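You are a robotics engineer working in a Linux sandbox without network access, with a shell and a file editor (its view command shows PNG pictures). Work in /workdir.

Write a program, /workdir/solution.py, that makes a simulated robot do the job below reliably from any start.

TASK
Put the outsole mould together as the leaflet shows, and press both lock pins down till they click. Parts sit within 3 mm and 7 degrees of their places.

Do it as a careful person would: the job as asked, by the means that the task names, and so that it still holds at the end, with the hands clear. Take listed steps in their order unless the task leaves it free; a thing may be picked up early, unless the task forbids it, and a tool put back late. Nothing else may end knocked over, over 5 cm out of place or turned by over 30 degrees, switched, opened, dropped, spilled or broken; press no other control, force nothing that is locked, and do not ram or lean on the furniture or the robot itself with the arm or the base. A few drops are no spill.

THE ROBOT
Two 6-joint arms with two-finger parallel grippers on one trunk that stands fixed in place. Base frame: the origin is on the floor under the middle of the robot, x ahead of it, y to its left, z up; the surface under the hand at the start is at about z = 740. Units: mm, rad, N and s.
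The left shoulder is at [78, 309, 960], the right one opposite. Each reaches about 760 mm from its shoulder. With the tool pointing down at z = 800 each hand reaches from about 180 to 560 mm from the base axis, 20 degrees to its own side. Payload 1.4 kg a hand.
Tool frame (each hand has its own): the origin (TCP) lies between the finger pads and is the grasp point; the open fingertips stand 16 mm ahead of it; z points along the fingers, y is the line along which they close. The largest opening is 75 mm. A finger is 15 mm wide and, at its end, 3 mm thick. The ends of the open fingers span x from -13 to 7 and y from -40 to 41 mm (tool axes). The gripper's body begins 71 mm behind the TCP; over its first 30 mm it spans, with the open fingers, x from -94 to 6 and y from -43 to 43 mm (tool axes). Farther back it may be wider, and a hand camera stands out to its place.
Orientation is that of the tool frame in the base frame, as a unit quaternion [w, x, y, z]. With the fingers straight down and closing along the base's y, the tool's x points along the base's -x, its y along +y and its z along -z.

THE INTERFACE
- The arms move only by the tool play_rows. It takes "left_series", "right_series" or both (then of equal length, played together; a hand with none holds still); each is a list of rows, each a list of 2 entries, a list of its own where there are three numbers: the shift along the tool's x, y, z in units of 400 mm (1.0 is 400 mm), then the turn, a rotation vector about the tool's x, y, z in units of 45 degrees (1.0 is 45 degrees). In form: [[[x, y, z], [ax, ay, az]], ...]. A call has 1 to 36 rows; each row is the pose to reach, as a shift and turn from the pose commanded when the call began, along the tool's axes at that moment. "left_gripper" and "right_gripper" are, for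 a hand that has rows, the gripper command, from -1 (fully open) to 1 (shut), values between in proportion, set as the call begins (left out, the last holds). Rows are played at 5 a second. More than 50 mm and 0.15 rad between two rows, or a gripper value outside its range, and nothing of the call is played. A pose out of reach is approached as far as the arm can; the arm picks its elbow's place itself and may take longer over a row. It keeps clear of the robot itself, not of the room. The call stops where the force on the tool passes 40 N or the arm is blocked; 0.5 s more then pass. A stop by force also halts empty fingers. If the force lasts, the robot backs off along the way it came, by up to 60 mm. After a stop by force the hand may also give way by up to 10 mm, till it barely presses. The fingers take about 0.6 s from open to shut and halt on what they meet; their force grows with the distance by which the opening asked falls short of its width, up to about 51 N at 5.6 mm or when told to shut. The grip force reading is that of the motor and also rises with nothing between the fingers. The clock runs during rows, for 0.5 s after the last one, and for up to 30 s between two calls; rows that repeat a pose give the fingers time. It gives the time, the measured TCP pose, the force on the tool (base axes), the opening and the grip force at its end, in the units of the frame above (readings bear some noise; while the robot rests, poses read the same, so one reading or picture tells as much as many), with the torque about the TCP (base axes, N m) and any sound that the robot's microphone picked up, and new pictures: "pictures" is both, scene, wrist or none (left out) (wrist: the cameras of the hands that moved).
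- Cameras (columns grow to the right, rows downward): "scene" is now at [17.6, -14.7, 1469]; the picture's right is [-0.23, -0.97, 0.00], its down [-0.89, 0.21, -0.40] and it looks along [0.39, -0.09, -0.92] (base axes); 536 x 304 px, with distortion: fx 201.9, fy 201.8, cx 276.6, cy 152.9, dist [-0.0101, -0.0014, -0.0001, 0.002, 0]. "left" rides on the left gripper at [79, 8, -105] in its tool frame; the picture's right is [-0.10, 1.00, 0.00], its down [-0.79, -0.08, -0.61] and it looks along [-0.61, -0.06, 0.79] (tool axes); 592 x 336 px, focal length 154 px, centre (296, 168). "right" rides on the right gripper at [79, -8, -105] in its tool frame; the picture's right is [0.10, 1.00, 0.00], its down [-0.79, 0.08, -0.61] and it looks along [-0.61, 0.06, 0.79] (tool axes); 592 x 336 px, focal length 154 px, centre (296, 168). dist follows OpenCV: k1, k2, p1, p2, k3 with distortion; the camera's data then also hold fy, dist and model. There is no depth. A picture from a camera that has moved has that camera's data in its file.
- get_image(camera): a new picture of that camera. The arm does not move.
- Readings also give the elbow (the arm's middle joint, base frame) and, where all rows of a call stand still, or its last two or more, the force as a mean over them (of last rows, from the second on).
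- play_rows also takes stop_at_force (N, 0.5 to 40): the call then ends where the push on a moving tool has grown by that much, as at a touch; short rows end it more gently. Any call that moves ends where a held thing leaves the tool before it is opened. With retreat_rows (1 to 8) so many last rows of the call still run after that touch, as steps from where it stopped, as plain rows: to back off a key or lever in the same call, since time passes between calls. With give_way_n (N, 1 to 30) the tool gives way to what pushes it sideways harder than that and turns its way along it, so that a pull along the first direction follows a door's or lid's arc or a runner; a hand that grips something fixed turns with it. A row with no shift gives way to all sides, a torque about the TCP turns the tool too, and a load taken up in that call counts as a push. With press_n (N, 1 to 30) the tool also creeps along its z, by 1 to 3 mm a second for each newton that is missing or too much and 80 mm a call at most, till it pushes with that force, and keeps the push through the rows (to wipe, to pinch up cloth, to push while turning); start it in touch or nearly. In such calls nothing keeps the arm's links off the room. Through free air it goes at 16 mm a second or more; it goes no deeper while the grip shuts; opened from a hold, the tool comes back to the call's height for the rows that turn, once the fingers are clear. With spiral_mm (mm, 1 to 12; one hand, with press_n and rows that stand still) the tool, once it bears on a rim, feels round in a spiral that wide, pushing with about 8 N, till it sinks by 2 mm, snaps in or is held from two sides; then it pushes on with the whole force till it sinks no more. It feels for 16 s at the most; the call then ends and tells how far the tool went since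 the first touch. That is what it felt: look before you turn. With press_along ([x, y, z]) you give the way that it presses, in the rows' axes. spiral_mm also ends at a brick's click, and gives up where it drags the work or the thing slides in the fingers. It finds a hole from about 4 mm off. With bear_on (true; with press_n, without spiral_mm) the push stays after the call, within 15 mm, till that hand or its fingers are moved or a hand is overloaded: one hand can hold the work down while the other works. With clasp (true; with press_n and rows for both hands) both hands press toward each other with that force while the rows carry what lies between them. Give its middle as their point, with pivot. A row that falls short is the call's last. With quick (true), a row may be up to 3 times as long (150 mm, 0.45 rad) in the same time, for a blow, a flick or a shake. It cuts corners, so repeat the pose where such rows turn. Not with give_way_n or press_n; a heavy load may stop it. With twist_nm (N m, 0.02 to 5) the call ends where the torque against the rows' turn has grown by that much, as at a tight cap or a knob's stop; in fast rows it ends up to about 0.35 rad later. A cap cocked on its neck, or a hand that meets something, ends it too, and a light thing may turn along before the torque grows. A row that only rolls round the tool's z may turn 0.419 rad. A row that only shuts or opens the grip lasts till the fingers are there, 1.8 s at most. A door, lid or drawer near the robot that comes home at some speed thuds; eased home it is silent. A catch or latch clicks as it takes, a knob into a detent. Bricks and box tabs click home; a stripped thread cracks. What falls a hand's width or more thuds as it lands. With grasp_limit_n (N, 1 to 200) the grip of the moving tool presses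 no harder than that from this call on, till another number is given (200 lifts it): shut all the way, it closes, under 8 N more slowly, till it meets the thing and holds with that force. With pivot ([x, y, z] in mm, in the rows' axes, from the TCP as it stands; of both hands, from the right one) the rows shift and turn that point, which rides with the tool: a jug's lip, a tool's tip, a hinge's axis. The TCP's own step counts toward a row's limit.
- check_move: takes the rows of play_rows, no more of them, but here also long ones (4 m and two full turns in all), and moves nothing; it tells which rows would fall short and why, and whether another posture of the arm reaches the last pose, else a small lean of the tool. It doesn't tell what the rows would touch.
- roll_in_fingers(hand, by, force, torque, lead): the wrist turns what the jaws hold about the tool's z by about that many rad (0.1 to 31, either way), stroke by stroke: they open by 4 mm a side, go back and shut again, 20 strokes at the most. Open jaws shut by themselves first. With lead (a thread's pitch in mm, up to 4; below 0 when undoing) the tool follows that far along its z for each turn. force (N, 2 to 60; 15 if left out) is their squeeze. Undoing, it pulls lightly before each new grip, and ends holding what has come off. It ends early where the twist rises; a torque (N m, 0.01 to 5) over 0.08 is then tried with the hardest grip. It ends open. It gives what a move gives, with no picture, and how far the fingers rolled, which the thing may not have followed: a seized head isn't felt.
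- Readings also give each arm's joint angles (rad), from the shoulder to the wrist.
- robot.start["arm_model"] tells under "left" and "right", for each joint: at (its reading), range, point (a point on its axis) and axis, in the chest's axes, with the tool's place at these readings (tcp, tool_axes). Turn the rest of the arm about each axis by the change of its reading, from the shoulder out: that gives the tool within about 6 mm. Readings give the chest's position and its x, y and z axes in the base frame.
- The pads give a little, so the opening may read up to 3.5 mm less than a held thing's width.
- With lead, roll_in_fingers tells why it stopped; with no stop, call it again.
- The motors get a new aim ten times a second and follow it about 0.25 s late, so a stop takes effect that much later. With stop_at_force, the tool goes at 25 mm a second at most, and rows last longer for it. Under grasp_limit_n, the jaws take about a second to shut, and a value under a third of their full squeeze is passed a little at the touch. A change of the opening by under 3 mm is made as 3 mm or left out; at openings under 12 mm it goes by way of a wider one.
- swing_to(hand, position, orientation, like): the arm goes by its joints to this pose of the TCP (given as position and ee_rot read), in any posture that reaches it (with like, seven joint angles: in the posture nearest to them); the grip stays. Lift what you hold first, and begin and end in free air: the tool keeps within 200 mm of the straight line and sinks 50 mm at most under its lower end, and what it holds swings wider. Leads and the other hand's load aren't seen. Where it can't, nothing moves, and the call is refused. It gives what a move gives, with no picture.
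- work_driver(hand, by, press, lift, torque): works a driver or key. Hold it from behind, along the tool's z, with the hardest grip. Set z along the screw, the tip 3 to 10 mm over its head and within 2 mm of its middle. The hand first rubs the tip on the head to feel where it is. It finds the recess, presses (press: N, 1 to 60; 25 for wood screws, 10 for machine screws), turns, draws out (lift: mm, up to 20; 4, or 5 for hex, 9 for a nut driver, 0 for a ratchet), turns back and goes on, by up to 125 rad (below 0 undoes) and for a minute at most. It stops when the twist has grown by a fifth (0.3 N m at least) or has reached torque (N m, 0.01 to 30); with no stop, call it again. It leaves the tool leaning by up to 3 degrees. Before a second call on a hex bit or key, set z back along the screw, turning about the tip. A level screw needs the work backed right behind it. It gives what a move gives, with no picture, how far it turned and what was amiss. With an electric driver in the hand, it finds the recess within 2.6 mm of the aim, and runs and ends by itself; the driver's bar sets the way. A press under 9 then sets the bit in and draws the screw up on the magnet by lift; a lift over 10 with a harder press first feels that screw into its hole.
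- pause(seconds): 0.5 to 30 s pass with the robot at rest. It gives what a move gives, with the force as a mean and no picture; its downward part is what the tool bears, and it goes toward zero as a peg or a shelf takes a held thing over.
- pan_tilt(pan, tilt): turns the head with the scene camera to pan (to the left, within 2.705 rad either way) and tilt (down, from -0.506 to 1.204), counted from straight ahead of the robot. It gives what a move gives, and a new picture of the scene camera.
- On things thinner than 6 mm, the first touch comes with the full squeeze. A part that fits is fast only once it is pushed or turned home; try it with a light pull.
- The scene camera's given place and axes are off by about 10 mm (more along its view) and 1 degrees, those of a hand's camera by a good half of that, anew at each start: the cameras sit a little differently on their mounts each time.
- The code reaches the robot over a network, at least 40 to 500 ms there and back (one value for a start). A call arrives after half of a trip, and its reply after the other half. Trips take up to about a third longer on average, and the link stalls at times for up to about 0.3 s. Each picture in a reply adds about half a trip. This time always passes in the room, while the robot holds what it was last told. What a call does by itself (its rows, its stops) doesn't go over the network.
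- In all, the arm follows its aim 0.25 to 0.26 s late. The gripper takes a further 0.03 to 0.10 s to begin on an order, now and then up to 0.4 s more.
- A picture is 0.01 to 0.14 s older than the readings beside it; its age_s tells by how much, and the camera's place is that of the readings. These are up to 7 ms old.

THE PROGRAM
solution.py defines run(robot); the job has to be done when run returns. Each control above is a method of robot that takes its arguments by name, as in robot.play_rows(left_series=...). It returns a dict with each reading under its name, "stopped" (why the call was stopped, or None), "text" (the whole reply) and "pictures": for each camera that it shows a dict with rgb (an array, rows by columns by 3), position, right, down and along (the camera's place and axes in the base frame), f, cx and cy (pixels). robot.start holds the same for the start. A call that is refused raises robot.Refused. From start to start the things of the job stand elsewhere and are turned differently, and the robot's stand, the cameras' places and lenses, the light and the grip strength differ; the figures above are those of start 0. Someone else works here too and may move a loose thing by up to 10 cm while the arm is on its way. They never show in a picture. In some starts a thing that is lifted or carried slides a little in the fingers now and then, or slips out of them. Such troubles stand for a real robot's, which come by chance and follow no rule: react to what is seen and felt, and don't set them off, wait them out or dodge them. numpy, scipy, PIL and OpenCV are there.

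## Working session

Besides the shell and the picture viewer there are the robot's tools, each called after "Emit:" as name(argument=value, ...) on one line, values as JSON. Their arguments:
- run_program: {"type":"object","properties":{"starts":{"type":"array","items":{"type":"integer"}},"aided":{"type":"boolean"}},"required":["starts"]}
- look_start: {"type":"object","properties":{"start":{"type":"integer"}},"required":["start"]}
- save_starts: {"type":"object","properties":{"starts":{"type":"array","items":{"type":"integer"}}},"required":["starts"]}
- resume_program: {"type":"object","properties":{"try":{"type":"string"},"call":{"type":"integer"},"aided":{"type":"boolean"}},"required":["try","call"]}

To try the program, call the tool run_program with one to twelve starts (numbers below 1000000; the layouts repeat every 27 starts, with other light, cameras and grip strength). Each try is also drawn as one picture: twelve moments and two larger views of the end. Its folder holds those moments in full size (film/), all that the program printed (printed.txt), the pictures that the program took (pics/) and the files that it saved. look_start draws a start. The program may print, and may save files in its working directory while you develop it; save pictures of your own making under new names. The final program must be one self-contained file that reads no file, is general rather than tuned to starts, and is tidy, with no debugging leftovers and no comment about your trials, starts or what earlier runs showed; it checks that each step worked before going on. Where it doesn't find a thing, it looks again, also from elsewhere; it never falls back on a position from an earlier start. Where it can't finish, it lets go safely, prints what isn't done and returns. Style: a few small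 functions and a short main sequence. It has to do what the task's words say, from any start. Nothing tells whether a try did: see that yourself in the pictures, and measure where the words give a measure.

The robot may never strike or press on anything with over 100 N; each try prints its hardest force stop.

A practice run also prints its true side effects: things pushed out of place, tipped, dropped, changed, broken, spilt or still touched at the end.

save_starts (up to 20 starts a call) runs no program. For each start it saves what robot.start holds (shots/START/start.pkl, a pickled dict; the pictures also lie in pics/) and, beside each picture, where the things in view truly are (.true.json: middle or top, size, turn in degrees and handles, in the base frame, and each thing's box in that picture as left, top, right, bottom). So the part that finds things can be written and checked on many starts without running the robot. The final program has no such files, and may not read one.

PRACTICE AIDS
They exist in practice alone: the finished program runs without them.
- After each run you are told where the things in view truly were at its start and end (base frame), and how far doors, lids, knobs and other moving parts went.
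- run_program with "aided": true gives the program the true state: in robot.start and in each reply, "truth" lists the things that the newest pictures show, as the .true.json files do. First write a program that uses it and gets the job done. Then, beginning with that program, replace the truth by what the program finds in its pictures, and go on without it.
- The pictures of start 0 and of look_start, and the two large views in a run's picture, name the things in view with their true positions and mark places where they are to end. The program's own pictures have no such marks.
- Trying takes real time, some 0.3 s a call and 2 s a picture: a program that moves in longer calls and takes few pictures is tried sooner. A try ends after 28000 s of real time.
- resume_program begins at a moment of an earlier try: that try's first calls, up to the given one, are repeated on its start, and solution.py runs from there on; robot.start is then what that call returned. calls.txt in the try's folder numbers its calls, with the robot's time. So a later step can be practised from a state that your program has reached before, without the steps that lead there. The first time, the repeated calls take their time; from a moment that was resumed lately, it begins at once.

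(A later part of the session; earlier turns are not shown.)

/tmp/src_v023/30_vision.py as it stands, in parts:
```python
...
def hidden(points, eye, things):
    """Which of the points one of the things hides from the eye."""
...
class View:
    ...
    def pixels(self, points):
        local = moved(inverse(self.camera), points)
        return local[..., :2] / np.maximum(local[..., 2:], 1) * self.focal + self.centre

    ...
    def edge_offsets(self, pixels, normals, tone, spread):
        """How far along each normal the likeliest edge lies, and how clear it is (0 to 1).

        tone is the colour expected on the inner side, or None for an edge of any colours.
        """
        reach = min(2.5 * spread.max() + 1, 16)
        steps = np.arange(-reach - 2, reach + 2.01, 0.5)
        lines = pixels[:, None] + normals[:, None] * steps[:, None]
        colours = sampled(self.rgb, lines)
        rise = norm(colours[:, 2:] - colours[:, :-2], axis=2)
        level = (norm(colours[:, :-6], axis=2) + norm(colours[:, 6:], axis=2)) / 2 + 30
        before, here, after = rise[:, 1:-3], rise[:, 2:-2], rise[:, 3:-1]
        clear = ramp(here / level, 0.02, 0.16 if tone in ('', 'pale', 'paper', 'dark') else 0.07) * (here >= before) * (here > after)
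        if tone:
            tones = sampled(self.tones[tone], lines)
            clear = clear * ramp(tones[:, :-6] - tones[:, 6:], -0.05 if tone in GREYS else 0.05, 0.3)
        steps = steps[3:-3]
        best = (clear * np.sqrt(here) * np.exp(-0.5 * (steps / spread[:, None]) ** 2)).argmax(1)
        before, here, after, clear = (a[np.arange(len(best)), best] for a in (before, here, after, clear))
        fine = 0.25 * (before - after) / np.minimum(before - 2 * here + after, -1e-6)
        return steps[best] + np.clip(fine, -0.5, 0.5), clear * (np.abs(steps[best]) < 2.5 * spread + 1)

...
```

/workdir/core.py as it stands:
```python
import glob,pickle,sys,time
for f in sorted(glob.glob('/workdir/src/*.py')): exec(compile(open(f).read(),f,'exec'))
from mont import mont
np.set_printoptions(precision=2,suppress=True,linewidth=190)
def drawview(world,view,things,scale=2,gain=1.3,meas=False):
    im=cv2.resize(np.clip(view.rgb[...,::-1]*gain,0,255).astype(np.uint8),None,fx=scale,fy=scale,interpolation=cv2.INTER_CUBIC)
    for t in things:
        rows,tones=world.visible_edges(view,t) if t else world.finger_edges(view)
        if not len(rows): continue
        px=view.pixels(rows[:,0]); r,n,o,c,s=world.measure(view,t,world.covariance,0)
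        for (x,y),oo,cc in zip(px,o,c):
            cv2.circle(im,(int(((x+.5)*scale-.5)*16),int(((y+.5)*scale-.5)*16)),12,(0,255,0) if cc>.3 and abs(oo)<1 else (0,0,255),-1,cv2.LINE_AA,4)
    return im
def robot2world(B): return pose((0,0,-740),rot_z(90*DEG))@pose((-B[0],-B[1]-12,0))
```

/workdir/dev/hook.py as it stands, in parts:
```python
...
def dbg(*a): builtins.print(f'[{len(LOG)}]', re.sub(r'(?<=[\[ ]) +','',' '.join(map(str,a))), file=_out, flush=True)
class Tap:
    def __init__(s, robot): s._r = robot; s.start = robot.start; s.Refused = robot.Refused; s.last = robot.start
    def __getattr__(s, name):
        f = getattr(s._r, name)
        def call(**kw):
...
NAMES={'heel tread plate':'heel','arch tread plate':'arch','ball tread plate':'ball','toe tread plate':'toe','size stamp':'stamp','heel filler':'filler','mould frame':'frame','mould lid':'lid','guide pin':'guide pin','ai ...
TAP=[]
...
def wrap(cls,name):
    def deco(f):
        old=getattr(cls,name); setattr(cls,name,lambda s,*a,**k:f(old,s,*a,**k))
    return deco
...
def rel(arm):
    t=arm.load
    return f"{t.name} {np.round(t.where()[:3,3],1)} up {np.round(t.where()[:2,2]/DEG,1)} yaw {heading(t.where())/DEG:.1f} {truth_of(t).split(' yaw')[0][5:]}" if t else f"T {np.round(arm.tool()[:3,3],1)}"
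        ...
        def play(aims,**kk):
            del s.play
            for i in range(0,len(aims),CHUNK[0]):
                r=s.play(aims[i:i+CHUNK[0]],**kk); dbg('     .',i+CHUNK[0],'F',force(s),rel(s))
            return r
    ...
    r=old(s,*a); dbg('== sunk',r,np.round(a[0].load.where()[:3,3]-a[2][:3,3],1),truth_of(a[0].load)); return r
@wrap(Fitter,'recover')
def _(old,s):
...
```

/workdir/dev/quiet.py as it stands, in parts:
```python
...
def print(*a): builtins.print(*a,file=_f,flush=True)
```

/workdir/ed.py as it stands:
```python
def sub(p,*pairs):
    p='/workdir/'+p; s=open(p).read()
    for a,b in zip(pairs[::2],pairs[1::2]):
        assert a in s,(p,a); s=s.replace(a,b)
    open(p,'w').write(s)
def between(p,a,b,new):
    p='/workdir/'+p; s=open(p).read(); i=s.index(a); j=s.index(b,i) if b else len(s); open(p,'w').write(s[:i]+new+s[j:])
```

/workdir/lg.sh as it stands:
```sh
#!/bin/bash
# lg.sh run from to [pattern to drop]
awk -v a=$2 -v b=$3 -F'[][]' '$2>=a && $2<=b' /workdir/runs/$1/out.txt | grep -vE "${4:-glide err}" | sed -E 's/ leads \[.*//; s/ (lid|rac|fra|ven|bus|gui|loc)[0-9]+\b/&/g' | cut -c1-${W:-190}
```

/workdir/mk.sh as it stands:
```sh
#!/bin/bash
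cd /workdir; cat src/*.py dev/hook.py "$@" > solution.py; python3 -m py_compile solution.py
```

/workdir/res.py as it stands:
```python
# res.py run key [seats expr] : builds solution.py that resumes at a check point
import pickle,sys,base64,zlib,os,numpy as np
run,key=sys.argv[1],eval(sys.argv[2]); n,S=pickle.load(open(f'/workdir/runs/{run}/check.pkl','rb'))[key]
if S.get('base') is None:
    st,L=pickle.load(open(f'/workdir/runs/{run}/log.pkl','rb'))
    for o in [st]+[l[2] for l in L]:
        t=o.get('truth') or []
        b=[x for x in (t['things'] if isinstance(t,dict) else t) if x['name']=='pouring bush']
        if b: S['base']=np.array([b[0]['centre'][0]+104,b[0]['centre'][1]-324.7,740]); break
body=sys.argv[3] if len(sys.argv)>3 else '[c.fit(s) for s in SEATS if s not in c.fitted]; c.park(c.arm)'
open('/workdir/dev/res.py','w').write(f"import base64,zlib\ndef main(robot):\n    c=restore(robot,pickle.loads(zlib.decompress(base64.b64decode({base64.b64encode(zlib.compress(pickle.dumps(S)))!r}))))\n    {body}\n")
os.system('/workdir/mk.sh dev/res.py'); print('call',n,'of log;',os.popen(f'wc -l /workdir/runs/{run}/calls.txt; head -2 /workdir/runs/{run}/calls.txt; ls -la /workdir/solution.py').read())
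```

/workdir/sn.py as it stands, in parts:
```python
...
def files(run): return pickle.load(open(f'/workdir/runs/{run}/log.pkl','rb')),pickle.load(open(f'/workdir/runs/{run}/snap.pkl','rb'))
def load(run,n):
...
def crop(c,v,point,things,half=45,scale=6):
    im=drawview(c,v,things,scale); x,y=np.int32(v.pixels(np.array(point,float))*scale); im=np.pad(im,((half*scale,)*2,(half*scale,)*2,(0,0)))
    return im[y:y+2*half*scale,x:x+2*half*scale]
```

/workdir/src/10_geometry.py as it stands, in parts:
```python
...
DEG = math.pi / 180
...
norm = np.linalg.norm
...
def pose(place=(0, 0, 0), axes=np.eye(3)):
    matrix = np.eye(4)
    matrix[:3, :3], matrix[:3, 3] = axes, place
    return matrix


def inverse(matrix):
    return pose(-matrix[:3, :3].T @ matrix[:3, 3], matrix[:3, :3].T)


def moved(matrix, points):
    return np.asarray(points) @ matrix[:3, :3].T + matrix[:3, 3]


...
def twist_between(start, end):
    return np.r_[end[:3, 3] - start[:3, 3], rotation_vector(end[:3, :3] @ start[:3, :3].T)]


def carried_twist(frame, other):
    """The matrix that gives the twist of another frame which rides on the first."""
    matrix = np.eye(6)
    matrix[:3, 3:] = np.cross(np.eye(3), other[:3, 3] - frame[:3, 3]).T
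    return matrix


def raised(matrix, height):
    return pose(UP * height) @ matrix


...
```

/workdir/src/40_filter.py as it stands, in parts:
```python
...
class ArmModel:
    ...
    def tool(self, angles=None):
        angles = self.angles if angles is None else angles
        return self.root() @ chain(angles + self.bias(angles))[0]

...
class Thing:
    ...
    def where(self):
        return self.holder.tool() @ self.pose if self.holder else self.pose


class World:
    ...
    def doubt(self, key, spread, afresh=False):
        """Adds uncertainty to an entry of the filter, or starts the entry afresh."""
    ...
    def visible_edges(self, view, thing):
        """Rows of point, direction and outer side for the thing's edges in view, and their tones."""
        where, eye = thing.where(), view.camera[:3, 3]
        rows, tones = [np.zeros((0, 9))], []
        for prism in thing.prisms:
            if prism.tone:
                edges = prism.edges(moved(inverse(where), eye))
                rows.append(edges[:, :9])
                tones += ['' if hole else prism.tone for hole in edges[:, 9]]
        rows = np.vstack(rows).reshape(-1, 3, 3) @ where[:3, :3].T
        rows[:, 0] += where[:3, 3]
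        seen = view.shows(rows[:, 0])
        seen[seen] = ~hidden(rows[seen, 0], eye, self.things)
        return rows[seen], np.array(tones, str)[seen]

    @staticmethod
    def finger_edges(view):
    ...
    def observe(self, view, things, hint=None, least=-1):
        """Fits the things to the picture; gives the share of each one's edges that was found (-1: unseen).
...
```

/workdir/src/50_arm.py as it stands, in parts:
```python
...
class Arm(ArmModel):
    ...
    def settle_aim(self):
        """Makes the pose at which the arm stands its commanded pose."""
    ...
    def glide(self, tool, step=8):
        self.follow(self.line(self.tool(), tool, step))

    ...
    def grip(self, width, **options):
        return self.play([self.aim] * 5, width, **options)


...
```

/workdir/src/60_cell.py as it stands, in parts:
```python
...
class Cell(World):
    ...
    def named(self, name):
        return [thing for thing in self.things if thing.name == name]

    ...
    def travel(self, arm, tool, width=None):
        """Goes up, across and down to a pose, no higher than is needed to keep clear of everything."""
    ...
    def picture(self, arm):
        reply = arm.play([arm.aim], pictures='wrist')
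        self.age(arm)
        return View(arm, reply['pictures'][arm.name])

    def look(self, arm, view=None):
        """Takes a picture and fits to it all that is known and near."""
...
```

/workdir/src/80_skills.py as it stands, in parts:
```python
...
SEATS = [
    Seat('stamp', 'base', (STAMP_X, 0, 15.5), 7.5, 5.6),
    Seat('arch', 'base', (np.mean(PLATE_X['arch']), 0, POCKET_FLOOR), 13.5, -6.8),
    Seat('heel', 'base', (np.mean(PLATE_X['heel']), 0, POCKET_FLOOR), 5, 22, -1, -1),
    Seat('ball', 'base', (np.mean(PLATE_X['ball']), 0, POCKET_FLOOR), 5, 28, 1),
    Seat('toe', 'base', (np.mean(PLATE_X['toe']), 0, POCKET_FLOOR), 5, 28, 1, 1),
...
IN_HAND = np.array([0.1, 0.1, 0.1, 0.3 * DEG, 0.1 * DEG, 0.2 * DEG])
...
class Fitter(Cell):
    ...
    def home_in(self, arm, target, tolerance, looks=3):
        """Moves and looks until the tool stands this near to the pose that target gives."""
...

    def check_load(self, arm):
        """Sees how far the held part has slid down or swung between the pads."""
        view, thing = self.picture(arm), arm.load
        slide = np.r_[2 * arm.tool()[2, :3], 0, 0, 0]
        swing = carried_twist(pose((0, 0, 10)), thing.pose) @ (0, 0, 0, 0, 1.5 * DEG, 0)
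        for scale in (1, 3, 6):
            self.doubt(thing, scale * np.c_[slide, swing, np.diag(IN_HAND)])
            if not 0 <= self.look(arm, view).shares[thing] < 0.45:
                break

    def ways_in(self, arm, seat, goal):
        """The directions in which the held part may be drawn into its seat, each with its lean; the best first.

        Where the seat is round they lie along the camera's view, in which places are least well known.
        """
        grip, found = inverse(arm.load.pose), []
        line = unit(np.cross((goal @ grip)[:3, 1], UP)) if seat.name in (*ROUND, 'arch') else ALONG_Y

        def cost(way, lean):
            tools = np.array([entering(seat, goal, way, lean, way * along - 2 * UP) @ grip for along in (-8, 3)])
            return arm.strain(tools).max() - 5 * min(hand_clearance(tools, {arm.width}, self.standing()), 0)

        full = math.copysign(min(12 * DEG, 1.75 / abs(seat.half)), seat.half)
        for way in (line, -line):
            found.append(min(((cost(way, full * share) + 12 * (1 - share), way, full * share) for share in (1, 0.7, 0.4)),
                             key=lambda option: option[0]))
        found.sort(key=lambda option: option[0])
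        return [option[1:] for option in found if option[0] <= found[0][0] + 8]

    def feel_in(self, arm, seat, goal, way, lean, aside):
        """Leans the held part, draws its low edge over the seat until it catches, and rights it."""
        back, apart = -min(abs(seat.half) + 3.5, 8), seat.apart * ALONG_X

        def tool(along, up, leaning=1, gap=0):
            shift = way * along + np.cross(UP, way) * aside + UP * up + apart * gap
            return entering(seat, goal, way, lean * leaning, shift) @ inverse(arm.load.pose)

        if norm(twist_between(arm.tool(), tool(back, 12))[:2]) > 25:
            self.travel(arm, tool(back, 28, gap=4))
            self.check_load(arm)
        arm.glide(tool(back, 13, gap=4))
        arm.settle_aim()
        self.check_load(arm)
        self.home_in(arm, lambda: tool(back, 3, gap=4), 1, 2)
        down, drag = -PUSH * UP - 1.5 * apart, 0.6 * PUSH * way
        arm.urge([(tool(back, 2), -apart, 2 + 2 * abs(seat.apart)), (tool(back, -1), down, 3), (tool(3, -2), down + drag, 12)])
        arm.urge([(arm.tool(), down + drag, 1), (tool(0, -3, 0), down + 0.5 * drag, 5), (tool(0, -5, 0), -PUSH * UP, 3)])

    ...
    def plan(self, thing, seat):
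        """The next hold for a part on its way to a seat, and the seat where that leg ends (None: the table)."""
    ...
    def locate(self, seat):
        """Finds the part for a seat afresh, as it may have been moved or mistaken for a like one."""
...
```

```bash
cd /workdir; grep -E "==|TROUB|STOP|SOUND" runs/024_start1/out.txt | cut -c1-170 | head -70
```

```text
[46] ===== 0 stamp t 136.2
[48] == plan stamp [228.4 27.4 -0. ] yaw 0.0 up [0. -0.] true err [1.1 0.4 0.5] yaw -54 tilt 0 | r c3.8 w11 p25/25 y90/120 -> stamp [-11. -0. 16.] 0.0s
[58] == feel stamp [0.5 -0.9] 12 0 goal [-10.8 -0. 15.5]
[70] == sunk True [0.8 0.5 0.5] true err [-0.3 -0.5 -0.5] yaw -25 tilt 0
[76] == seated True stamp [-10.1 0.8 16.8] yaw 120.0 up [0.2 -0.5] true err [-0.4 -0.3 1.3] yaw -25 tilt 0
[76] ===== done stamp [-10.8 -0. 15.5] yaw 0.0 up [0. -0.] true err [-1.1 -1. 0. ] yaw -25 tilt 0
[76] ===== 1 arch t 186.1
[78] == plan arch [258. 126.4 -0. ] yaw -118.6 up [-0. -0.] true err [2.9 2.8 -0. ] yaw 243 tilt 0 | r c11.1 w43 p45/45 y61/-180 -> arch [-11. -0. 23.] 0.2s
[89] == feel arch [1. 0.] -12 0 goal [-11. -0. 23.]
[102] == sunk True [-2.3 -0.5 1.2] true err [-4.5 -0.2 -0.8] yaw 0 tilt 0
[108] == seated True arch [-10.3 -0.3 23.3] yaw 0.5 up [2.3 -0.3] true err [-1.4 0.1 0.3] yaw 0 tilt 0
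[108] ===== done arch [-11. -0. 23.] yaw -0.0 up [0. -0.] true err [-2.3 0.4 0. ] yaw 0 tilt 0
[108] ===== 2 heel t 243.9
[110] == plan heel [434.1 -64. -0. ] yaw -72.1 up [-0. 0.] true err [2. 0. -0.] yaw -73 tilt 0 | r c9.3 w43 p35/35 y98/170 -> heel [-53. -0. 23.] 0.8s
[123] == feel heel [-0. -1.] 5 0 goal [-52.6 -0. 23. ]
[135] == sunk True [-1.2 0.4 -0.4] true err [-3.3 -0.6 -1.4] yaw -3 tilt 1
[143] == seated True heel [-54.5 0.5 22. ] yaw -0.7 up [-0. -1.7] true err [-1.8 -0.7 -1. ] yaw -2 tilt 0
[143] ===== done heel [-52.6 -0. 23. ] yaw 0.0 up [0. -0.] true err [0.1 -0.8 0. ] yaw -2 tilt 0
[143] ===== 3 ball t 305.9
[145] == plan ball [227.3 -96.1 0. ] yaw 20.3 up [-0. 0.] true err [0.1 -1.3 0. ] yaw 20 tilt 0 | r c8.5 w59 p-15/-15 y15/-5 -> ball [25. -0. 23.] 2.0s
[156] == feel ball [-0. -1.] 4 0 goal [24.9 -0. 23. ]
[170] == sunk True [-1. -0.6 1.2] true err [-0.4 0.1 1.2] yaw 0 tilt 0
[176] == seated True ball [24.5 -0.5 21.8] yaw 0.2 up [0.6 -0.4] true err [0.2 0.2 -1.2] yaw 0 tilt 0
[176] ===== done ball [24.9 -0. 23. ] yaw 0.0 up [0. -0.] true err [0.6 0.8 -0. ] yaw 0 tilt 0
[176] ===== 4 toe t 364.9
[178] == plan toe [298.8 33. 0. ] yaw -56.7 up [-0. 0.] true err [0.8 0.6 0. ] yaw -51 tilt 0 | r c10.2 w57 p30/30 y118/175 -> toe [59. -0. 23.] 1.1s
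[190] == feel toe [0. 1.] 4 0 goal [58.8 -0. 23. ]
[202] == sunk False [0.1 -0.6 4.8] true err [1.5 -0.3 3.8] yaw 2 tilt 0
[203] == feel toe [-0. -1.] 4 0 goal [58.8 -0. 23. ]
[214] == sunk False [0.5 -0.8 5.1] true err [1.9 -0.6 4.1] yaw 1 tilt 1
[215] == feel toe [0. 1.] 4 0.0 goal [58.8 -0. 23. ]
[229] == sunk False [0.2 -0.6 4.5] true err [1.6 -0.4 2.5] yaw 1 tilt 2
[230] == feel toe [-0. -1.] 4 -0.0 goal [58.8 -0. 23. ]
[247] == sunk False [-0.6 -17.9 4.4] true err [0.9 -0.3 -0.5] yaw 1 tilt 3
[248] == feel toe [0. 1.] 4 -0.0 goal [58.8 -0. 23. ]
[260] == sunk False [0.1 -0.6 4.8] true err [1.4 -0.4 3.8] yaw 2 tilt 2
[261] == feel toe [-0. -1.] 4 0.0 goal [58.8 -0. 23. ]
[272] == sunk False [1.2 -1.7 5.4] true err [1.6 -1.3 4.4] yaw 1 tilt 3
[273] TROUBLE the toe does not go in
[273] == recover 55.9
[287] == plan toe [282.8 -37.6 0. ] yaw -89.1 up [0. 0.] true err [1.6 0.4 0. ] yaw -89 tilt 0 | r c9.5 w57 p25/25 y86/175 -> toe [59. -0. 23.] 0.8s
[297] == feel toe [-0. -1.] 4 0 goal [58.8 -0. 23. ]
[309] == sunk False [-0.1 -1. 4.4] true err [1.2 -0.8 4.4] yaw 1 tilt 0
[310] == feel toe [0. 1.] 4 0 goal [58.8 -0. 23. ]
[321] == sunk False [0.1 -0.7 4. ] true err [1.3 -0.5 3. ] yaw 1 tilt 2
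[322] == feel toe [-0. -1.] 4 0.0 goal [58.8 -0. 23. ]
[340] == sunk False [1.8 0.3 8.6] true err [0.1 -0.6 3.6] yaw 3 tilt 11
[341] == feel toe [0. 1.] 4 -0.0 goal [58.8 -0. 23. ]
[352] == sunk False [1.4 -0.5 5.5] true err [0.7 -0.2 2.5] yaw 2 tilt 3
[353] == feel toe [-0. -1.] 4 -0.0 goal [58.8 -0. 23. ]
[364] == sunk False [-0.8 -0.9 4.5] true err [0.7 -0.6 3.5] yaw 1 tilt 2
[365] == feel toe [0. 1.] 4 0.0 goal [58.8 -0. 23. ]
[383] == sunk False [3. 0.9 6.5] true err [0.4 0. 2.5] yaw 2 tilt 5
[384] TROUBLE the toe does not go in
[384] == recover 56.3
[398] == plan toe [279.7 -38.7 0. ] yaw -87.3 up [0. -0.] true err [1.6 -0.7 0. ] yaw -87 tilt 0 | r c9.5 w57 p25/25 y88/175 -> toe [59. -0. 23.] 1.3s
[407] TROUBLE the toe is not between the fingers
[407] == recover 66.8
[414] == plan toe [293.9 96.6 0. ] yaw 100.6 up [0. 0.] true err [1.5 1.7 0. ] yaw 100 tilt 0 | r c8.2 w57 p35/35 y96/85 -> None [140. -165. 0.] 4.7s
[439] == plan toe [141.8 -165.9 0. ] yaw 88.4 up [0. 0.] true err [0.3 -1. 0. ] yaw 89 tilt 0 | r c9.6 w57 p-15/-15 y83/-5 -> toe [59. -0. 23.] 0.8s
[449] == feel toe [-0. -1.] 4 0 goal [58.8 -0. 23. ]
[462] == sunk False [1.2 -0.7 3.3] true err [0.6 0.5 -0.7] yaw 0 tilt 1
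[463] == feel toe [0. 1.] 4 0 goal [58.8 -0. 23. ]
[474] == sunk False [0.4 -0.8 3.5] true err [0.8 0.4 -0.5] yaw 0 tilt 1
[475] == feel toe [-0. -1.] 4 0.0 goal [58.8 -0. 23. ]
[487] == sunk True [0.9 -0.5 0. ] true err [1.2 -0.3 0. ] yaw 0 tilt 0
[495] == seated True toe [60. -0.5 22.8] yaw -0.4 up [-1.4 0.4] true err [0.4 -0.3 -0.2] yaw 0 tilt 0
[495] ===== done toe [58.8 -0. 23. ] yaw 0.0 up [0. -0.] true err [-0.6 0.2 -0. ] yaw 0 tilt 0
[495] ===== 5 filler t 945.9
[497] == plan filler [349.5 -50.1 -0. ] yaw -0.0 up [0. 0.] true err [1.2 -0.1 -0. ] yaw 23 tilt 0 | r c4.8 w24 p30/30 y75/120 -> filler [-54. 0. 38.] 0.0s
```

```bash
cd /workdir && grep -E "==|TROUB|STOP|SOUND" runs/024_start1/out.txt | cut -c1-170 | tail -n +71 | head -30; W=210 ./lg.sh 024_start1 188 203 zzz; ./lg.sh 024_start1 236 247 | grep -v look;  W=210 ./lg.sh 024_start1 400 414
```

```text
[508] == feel filler [-0.5 0.9] -12 0 goal [-53.9 0.1 38.5]
[519] == sunk True [1.3 -1.1 -0.4] true err [-1. 0.1 -0.9] yaw 65 tilt 0
[527] == seated True filler [-54. -0.4 38.8] yaw 119.8 up [-1.1 1.7] true err [-0.4 -0.2 0.8] yaw 65 tilt 0
[527] ===== done filler [-54. 0.1 38.5] yaw -0.0 up [-0.1 -0.1] true err [-0.3 0.1 0.5] yaw 65 tilt 0
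[527] ===== 6 guide pin t 999.0
[527] == plan guide pin [-326.4 29.5 14. ] yaw 89.8 up [-0.1 -0. ] true err [-1.7 -40.4 -0.5] yaw 0 tilt 0 | l c11.4 w10 p55/55 y60/45 -> guide pin [95. 0. 8.] 0.0s
[530] TROUBLE the guide pin is not where it was
[530] == recover 21.8
[533] == plan guide pin [-326.4 29.2 14.1] yaw 59.8 up [-0.1 -0. ] true err [-1.8 -0.8 -0.4] yaw 0 tilt 0 | l c11.5 w10 p55/55 y60/45 -> guide pin [95. 0. 8.] 0.0s
[535] TROUBLE the guide pin is not where it was
[535] == recover 21.8
[538] == plan guide pin [-326.4 29.2 14.1] yaw 59.8 up [-0.1 -0. ] true err [-1.8 -0.7 -0.4] yaw 0 tilt 0 | l c11.5 w10 p55/55 y60/45 -> guide pin [95. 0. 8.] 0.0s
[540] TROUBLE the guide pin is not where it was
[540] == recover 21.8
[543] == plan guide pin [-326.4 29.3 14.1] yaw 59.8 up [-0.1 -0.1] true err [-1.7 -0.7 -0.4] yaw 0 tilt 0 | l c11.5 w10 p55/55 y60/45 -> guide pin [95. 0. 8.] 0.0s
[545] TROUBLE the guide pin is not where it was
[545] == recover 21.8
[548] == plan guide pin [-326.4 29.3 14.1] yaw 59.8 up [-0.1 -0.1] true err [-1.7 -0.7 -0.4] yaw 0 tilt 0 | l c11.5 w10 p55/55 y60/45 -> guide pin [95. 0. 8.] 0.0s
[550] TROUBLE the guide pin is not where it was
[550] == recover 21.8
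[553] == plan guide pin [-326.4 29.3 14.1] yaw 59.8 up [-0.1 -0. ] true err [-1.7 -0.7 -0.4] yaw 0 tilt 0 | l c11.5 w10 p55/55 y60/45 -> guide pin [95. 0. 8.] 0.0s
[555] TROUBLE the guide pin is not where it was
[555] == recover 21.8
[558] TROUBLE the guide pin is not in its place
 CHECK[SEATS.index(seat)]=(len(LOG),state(s)); dbg('=====',SEATS.index(seat),seat.name,'t',TAP[0].last['t']); old(s,seat); dbg('===== done',show(s.fitted[seat]))
[188] look r [295. 37. 25.] inn [0.1 -0. 0. ] bas64 fra67 fil61 toe60 q3 -0.3 | toe [299.9 34. 0.1] up [-0.1 -0. ] yaw -53.2 err [0.9 1.5 0.1]
[189]  glide err [-0.6 -3.2 -3.6] [-0.3 0.1 0. ] F [-1.2 -0.6 -2.1] toe [299.3 30.6 26.5] up [-0. 0.3] yaw -53.2 err [0.3 1.2 0.5]
[190] look r [294. 34. 52.] inn [0.3 0.4 0.4] bas71 fra63 fil57 toe56 q3 -0.3 | toe [299.7 31. 27. ] up [-0.2 0.4] yaw -53.4 err [0.6 1.6 1. ]
[190] == feel toe [0. 1.] 4 0 goal [58.8 -0. 23. ]
[192] look r [60. -8. 83.] inn [1.7 0.8 1.4] bas59 lid34 rac40 fra69 hee63 bal60 toe32 q3 -0.6 | toe [65.3 -7.3 58.6] up [0.6 3.2] yaw 0.6 err [0. 0.2 1.6]
[192] look r [60. -8. 83.] inn [0.2 -0.1 0.1] bas58 lid34 rac59 fra69 hee63 bal66 toe38 q3 -0.6 | toe [62.4 -6.9 54.7] up [11.5 2.4] yaw 0.5 err [-1.5 0.5 -2.5]
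[192] look r [60. -8. 83.] inn [0. -0.1 0. ] bas55 lid34 rac63 fra68 hee58 bal74 toe32 q3 -0.6 | toe [61. -6.3 54.3] up [16.8 2.5] yaw 0.3 err [-2.3 1.2 -3. ]
[193]  glide err [2.3 -0.8 -1.4] [-0.3 0.1 0.1] F [4. -7.2 -0.9] toe [65. -8.9 41.3] up [0.1 3.9] yaw 0.1 err [0.6 0.7 -3.7]
[195] look r [53. -11. 68.] inn [-0.2 -0.3 -0.5] bas56 lid13 fra79 sta100 arc74 hee80 bal40 toe43 q3 -0.8 | toe [62.9 -9.7 41.7] up [-0.2 3.5] yaw 0.1 err [-1.5 -0.1 -3.3]
[195] look r [53. -11. 68.] inn [-0.1 -0. -0.1] bas56 lid12 fra79 sta100 arc74 hee81 bal37 toe44 q3 -0.8 | toe [65.7 -10.1 46.2] up [-10. 4.7] yaw 1.6 err [0.1 -0.4 1.1]
[195] look r [53. -11. 68.] inn [-0.1 -0. -0. ] bas56 lid11 fra79 sta100 arc74 hee82 bal43 toe69 q3 -0.8 | toe [67.3 -10.5 47.5] up [-15.1 5.1] yaw 2.4 err [1.1 -0.7 2.3]
[196]  glide err [-2.7 -1.5 -1.6] [-0.1 -0.2 0.3] F [-0.7 1.2 -1. ] toe [60.1 -9.5 31.2] up [-0.2 3.7] yaw 0.3 err [0.8 -0.9 2.2]
[197]  glide err [0.6 -0.2 0.1] [-0.1 0.1 0. ] F [-0.7 3. -2.1] toe [63.3 -8.2 32.8] up [0.1 3.7] yaw 0.0 err [1. -0.5 1.9]
[198] look r [56. -9. 56.] inn [0.8 -0.2 -0.4] bas62 lid52 rac47 fra64 sta71 arc74 hee73 bal45 toe65 q3 -0.5 | toe [64.2 -8.3 32.5] up [-0.2 3.7] yaw 0.0 err [1.8 -0.6 1.5]
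[199]  urge lag [0.5 -3.8 -2.9] [-1.1 0.4 -0.1] F [2.6 -12.4 2.8] toe [59.1 -1.2 24.8] up [0.4 4.7] yaw -0.1 err [1.8 -0.4 -1.2]
[200]  urge lag [0.7 -1.3 -0.2] [-0.8 0.4 0. ] F [0.3 3.9 4.4] toe [59.3 -1.7 22.7] up [0.4 0.8] yaw 0.0 err [2. -1.4 -1.3]
[202] look r [51. -3. 48.] inn [-0.1 0.4 0.7] bas60 lid61 rac48 fra62 sta47 arc73 hee73 bal51 toe61 q3 -0.4 | toe [58.8 -0.6 27.8] up [0.3 1.1] yaw 0.4 err [1.5 -0.3 3.8]
[202] == sunk False [0.1 -0.6 4.8] true err [1.5 -0.3 3.8] yaw 2 tilt 0
[203]  glide err [-0.1 0.2 -6.4] [0.1 0. 0. ] F [0.4 -0.7 -4.9] toe [58.7 -0.4 29.6] up [0.3 1.1] yaw 0.4 err [1.4 -0.1 4.6]
[203] == feel toe [-0. -1.] 4 0 goal [58.8 -0. 23. ]
[244]  urge lag [-1.2 -3.7 4.6] [-0.8 0.6 -0.5] F [2.1 4.2 4.1] toe [57.3 -7.1 32.2] up [0.6 -2.8] yaw -0.5 err [0. -1.3 2.1]
[245]  urge lag [-1.2 -16.4 5.1] [-4.1 0.3 -0.7] F [1.6 -3.2 7.6] toe [57.4 -18. 28. ] up [0.3 4.1] yaw -0.7 err [0.1 -0.4 0. ]
[247] == sunk False [-0.6 -17.9 4.4] true err [0.9 -0.3 -0.5] yaw 1 tilt 3
[400] look r [278. -32. 60.] inn [0.5 0. 0.1] bas84 lid75 fil76 bal56 toe89 q3 0.1 | 
[403] look r [277. -32. 42.] inn [-0.5 -0.5 -1. ] bas79 fil80 bal57 toe78 q3 0.1 | 
[405] look r [277. -32. 26.] inn [-0.5 0.6 0.4] bas78 fil68 arc51 bal57 toe70 q3 0.2 | 
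[406]  grip 0 moved [0.4 0.4 0.1] w 0.0 T [277.3 -31.8 26.1]
[407]  grip 66.5 moved [-0. -0.2 -0.8] w 66.8 T [277.3 -31.9 25.2]
[407] TROUBLE the toe is not between the fingers
[407] == recover 66.8
[412] look r [263. -21. 65.] inn [0.9 0.1 0.6] bas69 fra74 fil81 q3 -0.4 | 
[414] look r [292. 88. 69.] inn [-0.5 0. 0.3] bas69 q3 -0.3 | 
[414]  recognise [298. 95. 0.] toe@110:0.94 toe@75:0.89 heel@-130:0.45 -> toe [292.2 92.7 0. ] yaw 110.0 up [0. 0.] true err [-0.3 -2.1 0. ] yaw 100 tilt 0
[414] == plan toe [293.9 96.6 0. ] yaw 100.6 up [0. 0.] true err [1.5 1.7 0. ] yaw 100 tilt 0 | r c8.2 w57 p35/35 y96/85 -> None [140. -165. 0.] 4.7s
```

```bash
cd /workdir && cat > cr.py <<'E'
# cr.py run name half scale n... : crops round a thing after the look
from sn import *
run,name,half,scale=sys.argv[1],sys.argv[2],int(sys.argv[3]),int(sys.argv[4]); ims=[]; S=files(run)[1]
for n in map(int,sys.argv[5:]):
    n=min(S,key=lambda k:abs(k-n)); c,a,v=load(run,n); c.look(a,v); t=min(c.named(name),key=lambda t:norm(moved(t.where(),t.middle)-a.tool()[:3,3]))
    v.rgb=(v.rgb/255)**.75*255/1.3
    im=crop(c,v,moved(t.where(),t.middle),[x for x in c.things if x.prisms[0].tone],half=half,scale=scale); cv2.putText(im,f'{n} {v.shares[t]:.2f}',(3,14),0,.5,(0,255,255)); ims.append(im)
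k=max(1,min(len(ims),1600//ims[0].shape[1])); ims+=[ims[0]*0]*(-len(ims)%k)
cv2.imwrite('v/a.png',np.vstack([np.hstack(ims[i:i+k]) for i in range(0,len(ims),k)]))
E
python3 cr.py 024_start1 toe 50 4 188 192 195 198 202 214 400 405 && cp v/a.png v/b.png; python3 cr.py 024_start1 "guide pin" 60 4 530 535
```

```text
(no output)
```

View /workdir/v/b.png

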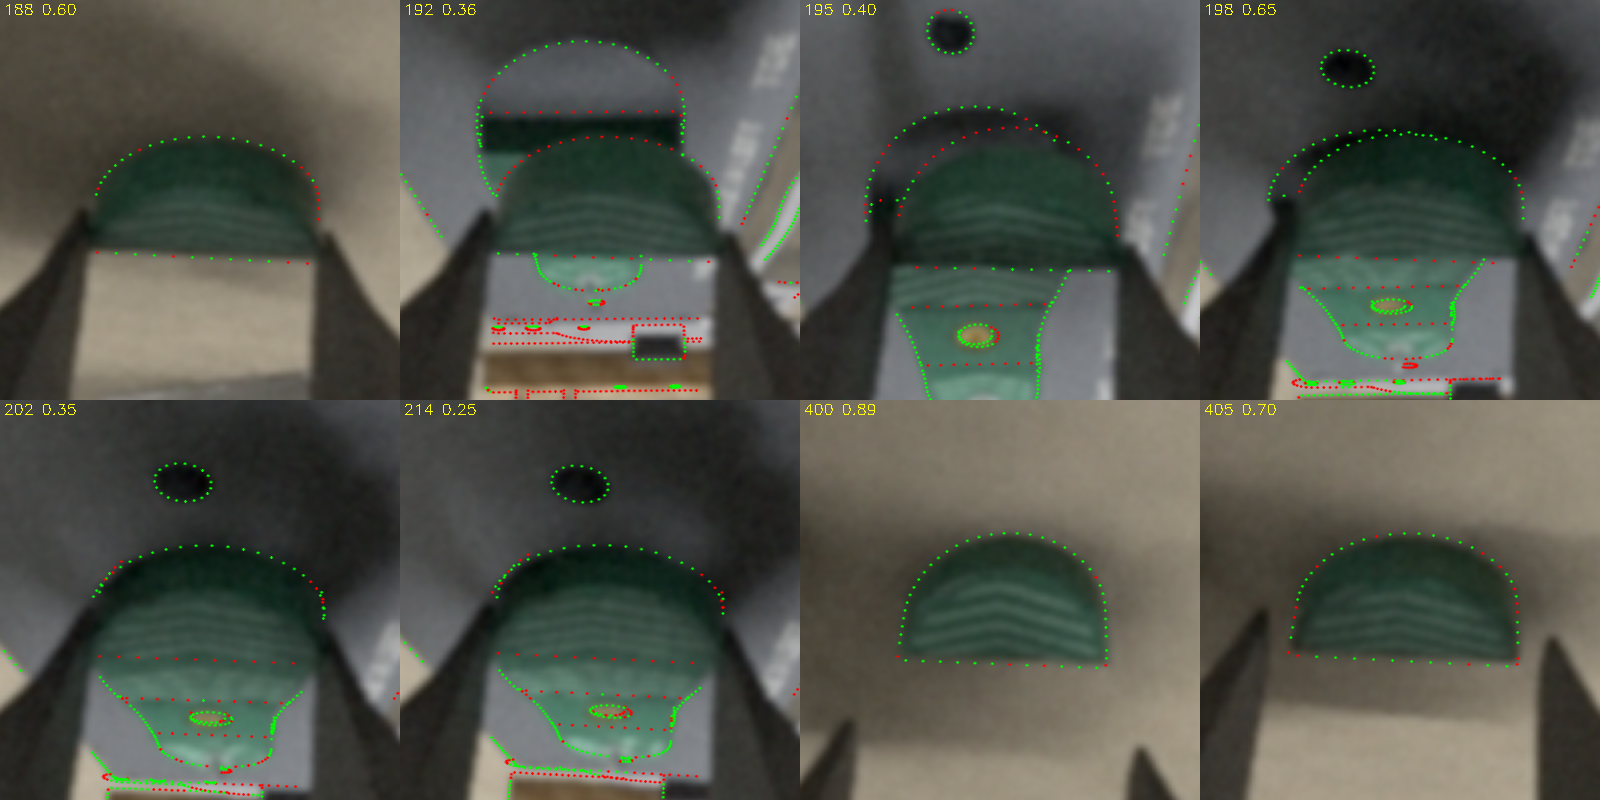

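View /workdir/v/a.png

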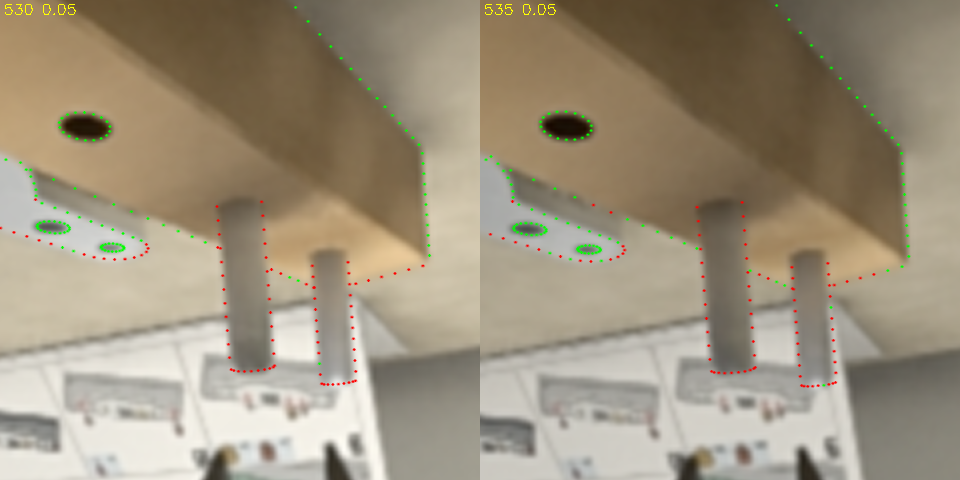

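```bash
cd /workdir && cat > tr.py <<'E'
# tr.py run name from to
import pickle,sys
st,L=pickle.load(open(f'/workdir/runs/{sys.argv[1]}/log.pkl','rb')); last=None
for n in range(int(sys.argv[3]),min(int(sys.argv[4]),len(L))+1):
    name,kw,o=L[n-1]; t=o.get('truth') or []; h=kw.get('hand') or ('left' if 'left_series' in kw else 'right')
    s=[([int(v) for v in x['centre']],int(x['yaw']),x['tilt']) for x in (t['things'] if isinstance(t,dict) else t) if sys.argv[2] in x['name']]
    if s!=last: print(n,name[:5],o.get('t'),h[0],o.get(h+'_width'),o.get(h+'_grasp_force'),o.get(h+'_position'),s)
    last=s
E
python3 tr.py 024_start1 toe 392 414; ls runs/024_start1/film | head -20
```

```text
392 swing 750.6 r 56.3 56.6 [515.0, -367.0, 763.7] [([508, -367, 748], -177, 3)]
393 play_ 752.3 r 64.3 0.1 [515.1, -366.8, 763.7] [([509, -367, 747], -177, 0)]
406 play_ 777.7 r 0.0 29.6 [516.1, -368.0, 764.6] [([642, -383, 747], 10, 0)]
00_0s.png
01_39s.png
02_75s.png
03_113s.png
04_173s.png
05_243s.png
06_377s.png
07_522s.png
08_680s.png
09_796s.png
10_934s.png
11_1052s.png
```

```bash
cd /workdir && cat > t21.py <<'E'
from sn import *
ims=[]
for n in (188,192,195,198,202):
    c,a,v=load('024_start1',n); t=a.load; x,y=np.int32(v.pixels(moved(t.where(),t.middle)))
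    f=lambda im:cv2.resize(im[y-40:y+40,x-40:x+40],None,fx=4,fy=4,interpolation=cv2.INTER_CUBIC)
    L=np.log(v.rgb+6); w=L[...,0]-L[...,1]-v.arm.table_hue[0]
    ims.append(np.vstack([np.uint8(np.clip(f(v.rgb[...,::-1])*1.6,0,255)),np.uint8(np.clip(f(v.tones['green']),0,1)*255)[...,None].repeat(3,2),np.uint8(np.clip(f(-w)/.9,0,1)*255)[...,None].repeat(3,2)]))
cv2.imwrite('v/a.png',np.hstack(ims))
E
python3 t21.py
```

```text
(no output)
```

View /workdir/v/a.png

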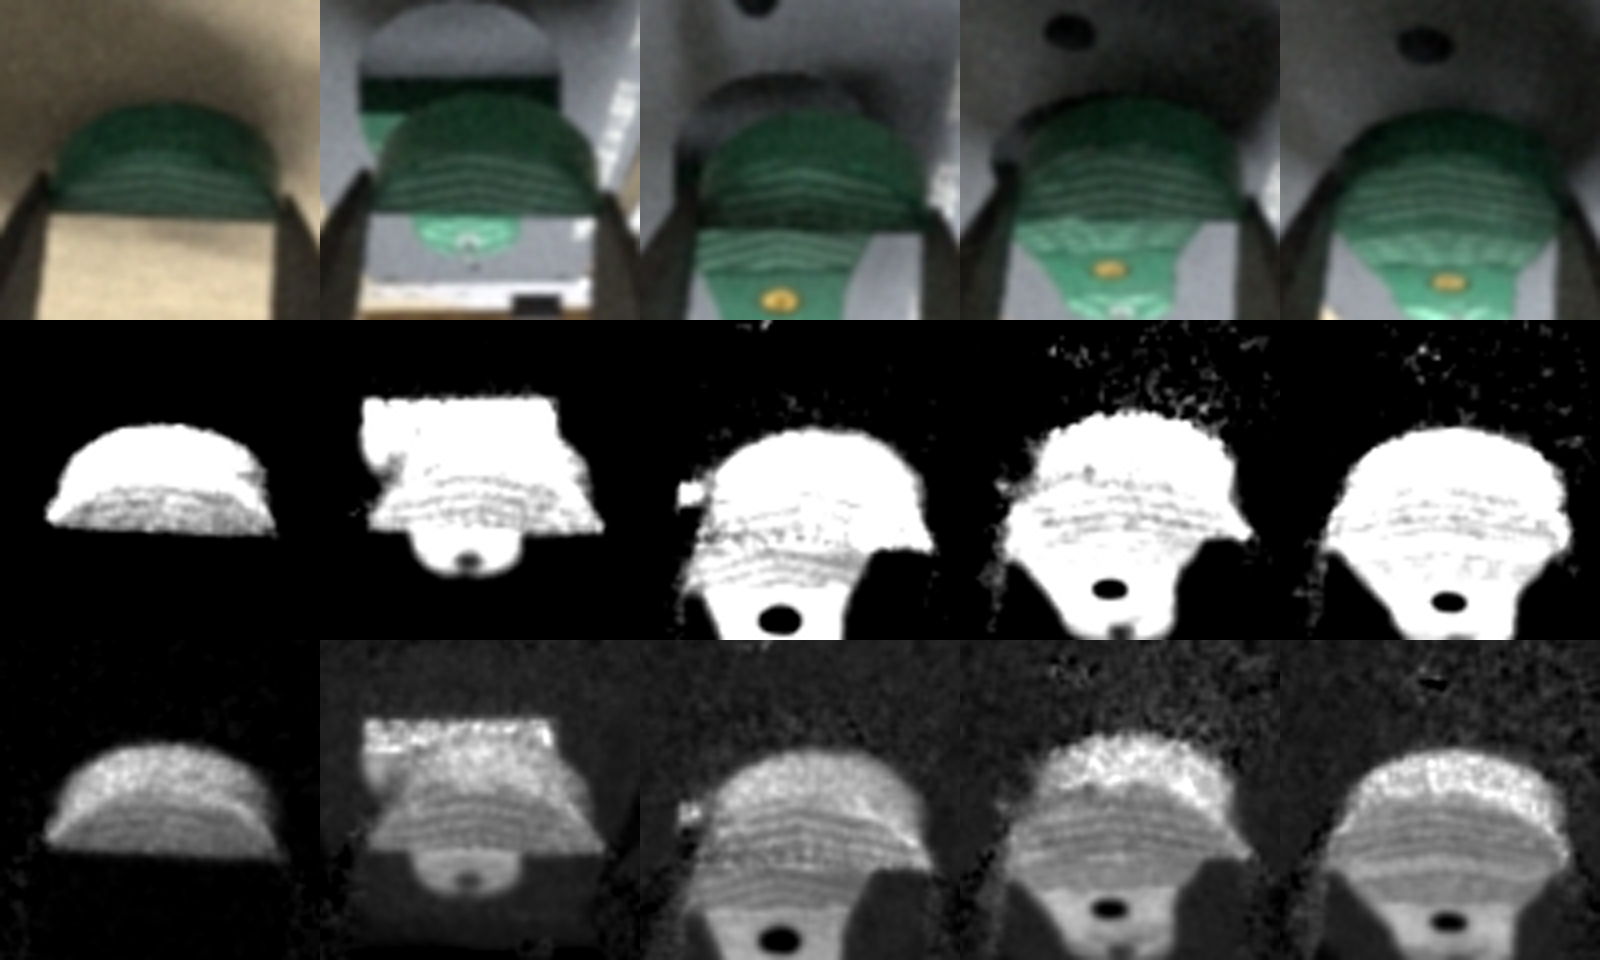

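```bash
cd /workdir && python3 - <<'E'
from ed import *
sub('src/40_filter.py',"""        seen[seen] = ~hidden(rows[seen, 0], eye, self.things)
""","""        seen[seen] = ~hidden(rows[seen, 0], eye, self.things)
        alike = [other for other in self.things if other is not thing and other.prisms[0].tone == thing.prisms[0].tone == 'green']
        seen[seen] = ~hidden(3 * rows[seen, 0] - 2 * eye, eye, alike)
""")
sub('src/30_vision.py',"        if tone:\n            tones","        if tone not in ('', 'steel'):\n            tones")
between('src/80_skills.py',"    def check_load(","    def ways_in(",'''    def check_load(self, arm):
        """Sees whether the held part has slid down or swung between the pads."""
        view, thing = self.picture(arm), arm.load
        slide = np.r_[0.4 * arm.tool()[2, :3], 0, 0, 0]
        swing = carried_twist(pose((0, 0, 10)), thing.pose) @ (0, 0, 0, 0, 0.5 * DEG, 0)
        slip = np.c_[slide, swing, np.diag(IN_HAND)]
        self.doubt(thing, slip)
        share = self.look(arm, view).shares[thing]
        for scale in (4, 12) * (0 <= share < 0.75):
            before = self.covariance.copy()
            self.doubt(thing, scale * slip)
            if self.observe(view, [thing], least=max(0.6, share + 0.2))[1]:
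                break
            self.covariance = before

''')
sub('src/80_skills.py',"""        arm.settle_aim()
        self.check_load(arm)
        return norm""","""        arm.settle_aim()
        self.doubt(thing, IN_HAND)
        self.look(arm)
        return norm""")
sub('dev/hook.py',"@wrap(Fitter,'recover')","""@wrap(Fitter,'check_load')
def _(old,s,arm):
    p=arm.load.pose.copy(); old(s,arm); e=twist_between(p,arm.load.pose)
    if norm(e[:3])>1.5 or norm(e[3:])>2*DEG: dbg('== slid',np.round(e[:3],1),np.round(e[3:]/DEG,1),rel(arm))
@wrap(Fitter,'recover')""")
E
cat > dev/x1.py <<'E'
def true_of(name):
    t=TAP[0].last.get('truth') or []
    return [(np.array(x['centre']),x['yaw'],x['tilt']) for x in (t['things'] if isinstance(t,dict) else t) if NAMES.get(x['name'])==name]
def toe_trials(c):
    seat=SEATS[4]
    for d,limit in ((0,200),(3,200),(-3,200),(6,200),(-6,200),(3,20),(6,20),(9,20),(-6,20)):
        thing=c.locate(seat); hold,end=c.plan(thing,seat); arm=hold.arm
        tool=lambda h:raised(thing.pose@pose((d,0,0))@hold.grip,h)
        c.travel(arm,tool(30),hold.width+12); c.look(arm); c.home_in(arm,lambda:tool(0),1.2,2); a=true_of('toe')
        tip=moved(inverse(thing.pose)@arm.tool(),[(7,0,16),(-8,0,16)])
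        arm.grip(0,grasp_limit_n=limit); b=true_of('toe'); w=arm.width; arm.play([arm.aim]*20); e=true_of('toe')
        dbg('== trial',d,limit,'tips x,z',np.round(tip[:,::2].ravel(),1),'w',w,arm.width,TAP[0].last[arm.name+'_grasp_force'],b[0][0]-a[0][0],e[0][0]-a[0][0],a[0][1:],e[0][1:])
        arm.grip(hold.width+12,grasp_limit_n=200); arm.glide(raised(arm.tool(),40))
E
python3 res.py 024_start1 4 "toe_trials(c); [c.fit(s) for s in SEATS if s not in c.fitted]; c.park(c.arm)" && ./mk.sh dev/res.py dev/x1.py; python3 cr.py 024_start1 toe 50 4 192 195 202 176 && cp v/a.png v/b.png; python3 cr.py 024_start1 "guide pin" 50 4 530 535 25 27;  python3 -c "
import cv2,numpy as np
cv2.imwrite('v/a.png',np.vstack([cv2.imread('v/b.png'),cv2.imread('v/a.png')]))"
```

```text
call 176 of log; 558 /workdir/runs/024_start1/calls.txt
1 3.6 s play_rows
2 8.2 s play_rows
-rw-r--r-- 1 agent agent 362949 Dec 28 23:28 /workdir/solution.py
Traceback (most recent call last):
  File "/workdir/cr.py", line 9, in <module>
    cv2.imwrite('v/a.png',np.vstack([np.hstack(ims[i:i+k]) for i in range(0,len(ims),k)]))
                                     ~~~~~~~~~^^^^^^^^^^^^
ValueError: all the input array dimensions except for the concatenation axis must match exactly, but along dimension 0, the array at index 0 has size 400 and the array at index 3 has size 0
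Traceback (most recent call last):
  File "/workdir/cr.py", line 5, in <module>
    n=min(S,key=lambda k:abs(k-n)); c,a,v=load(run,n); c.look(a,v); t=min(c.named(name),key=lambda t:norm(moved(t.where(),t.middle)-a.tool()[:3,3]))
                                                                      ~~~^^^^^^^^^^^^^^^^^^^^^^^^^^^^^^^^^^^^^^^^^^^^^^^^^^^^^^^^^^^^^^^^^^^^^^^^^^^
ValueError: min() iterable argument is empty
```

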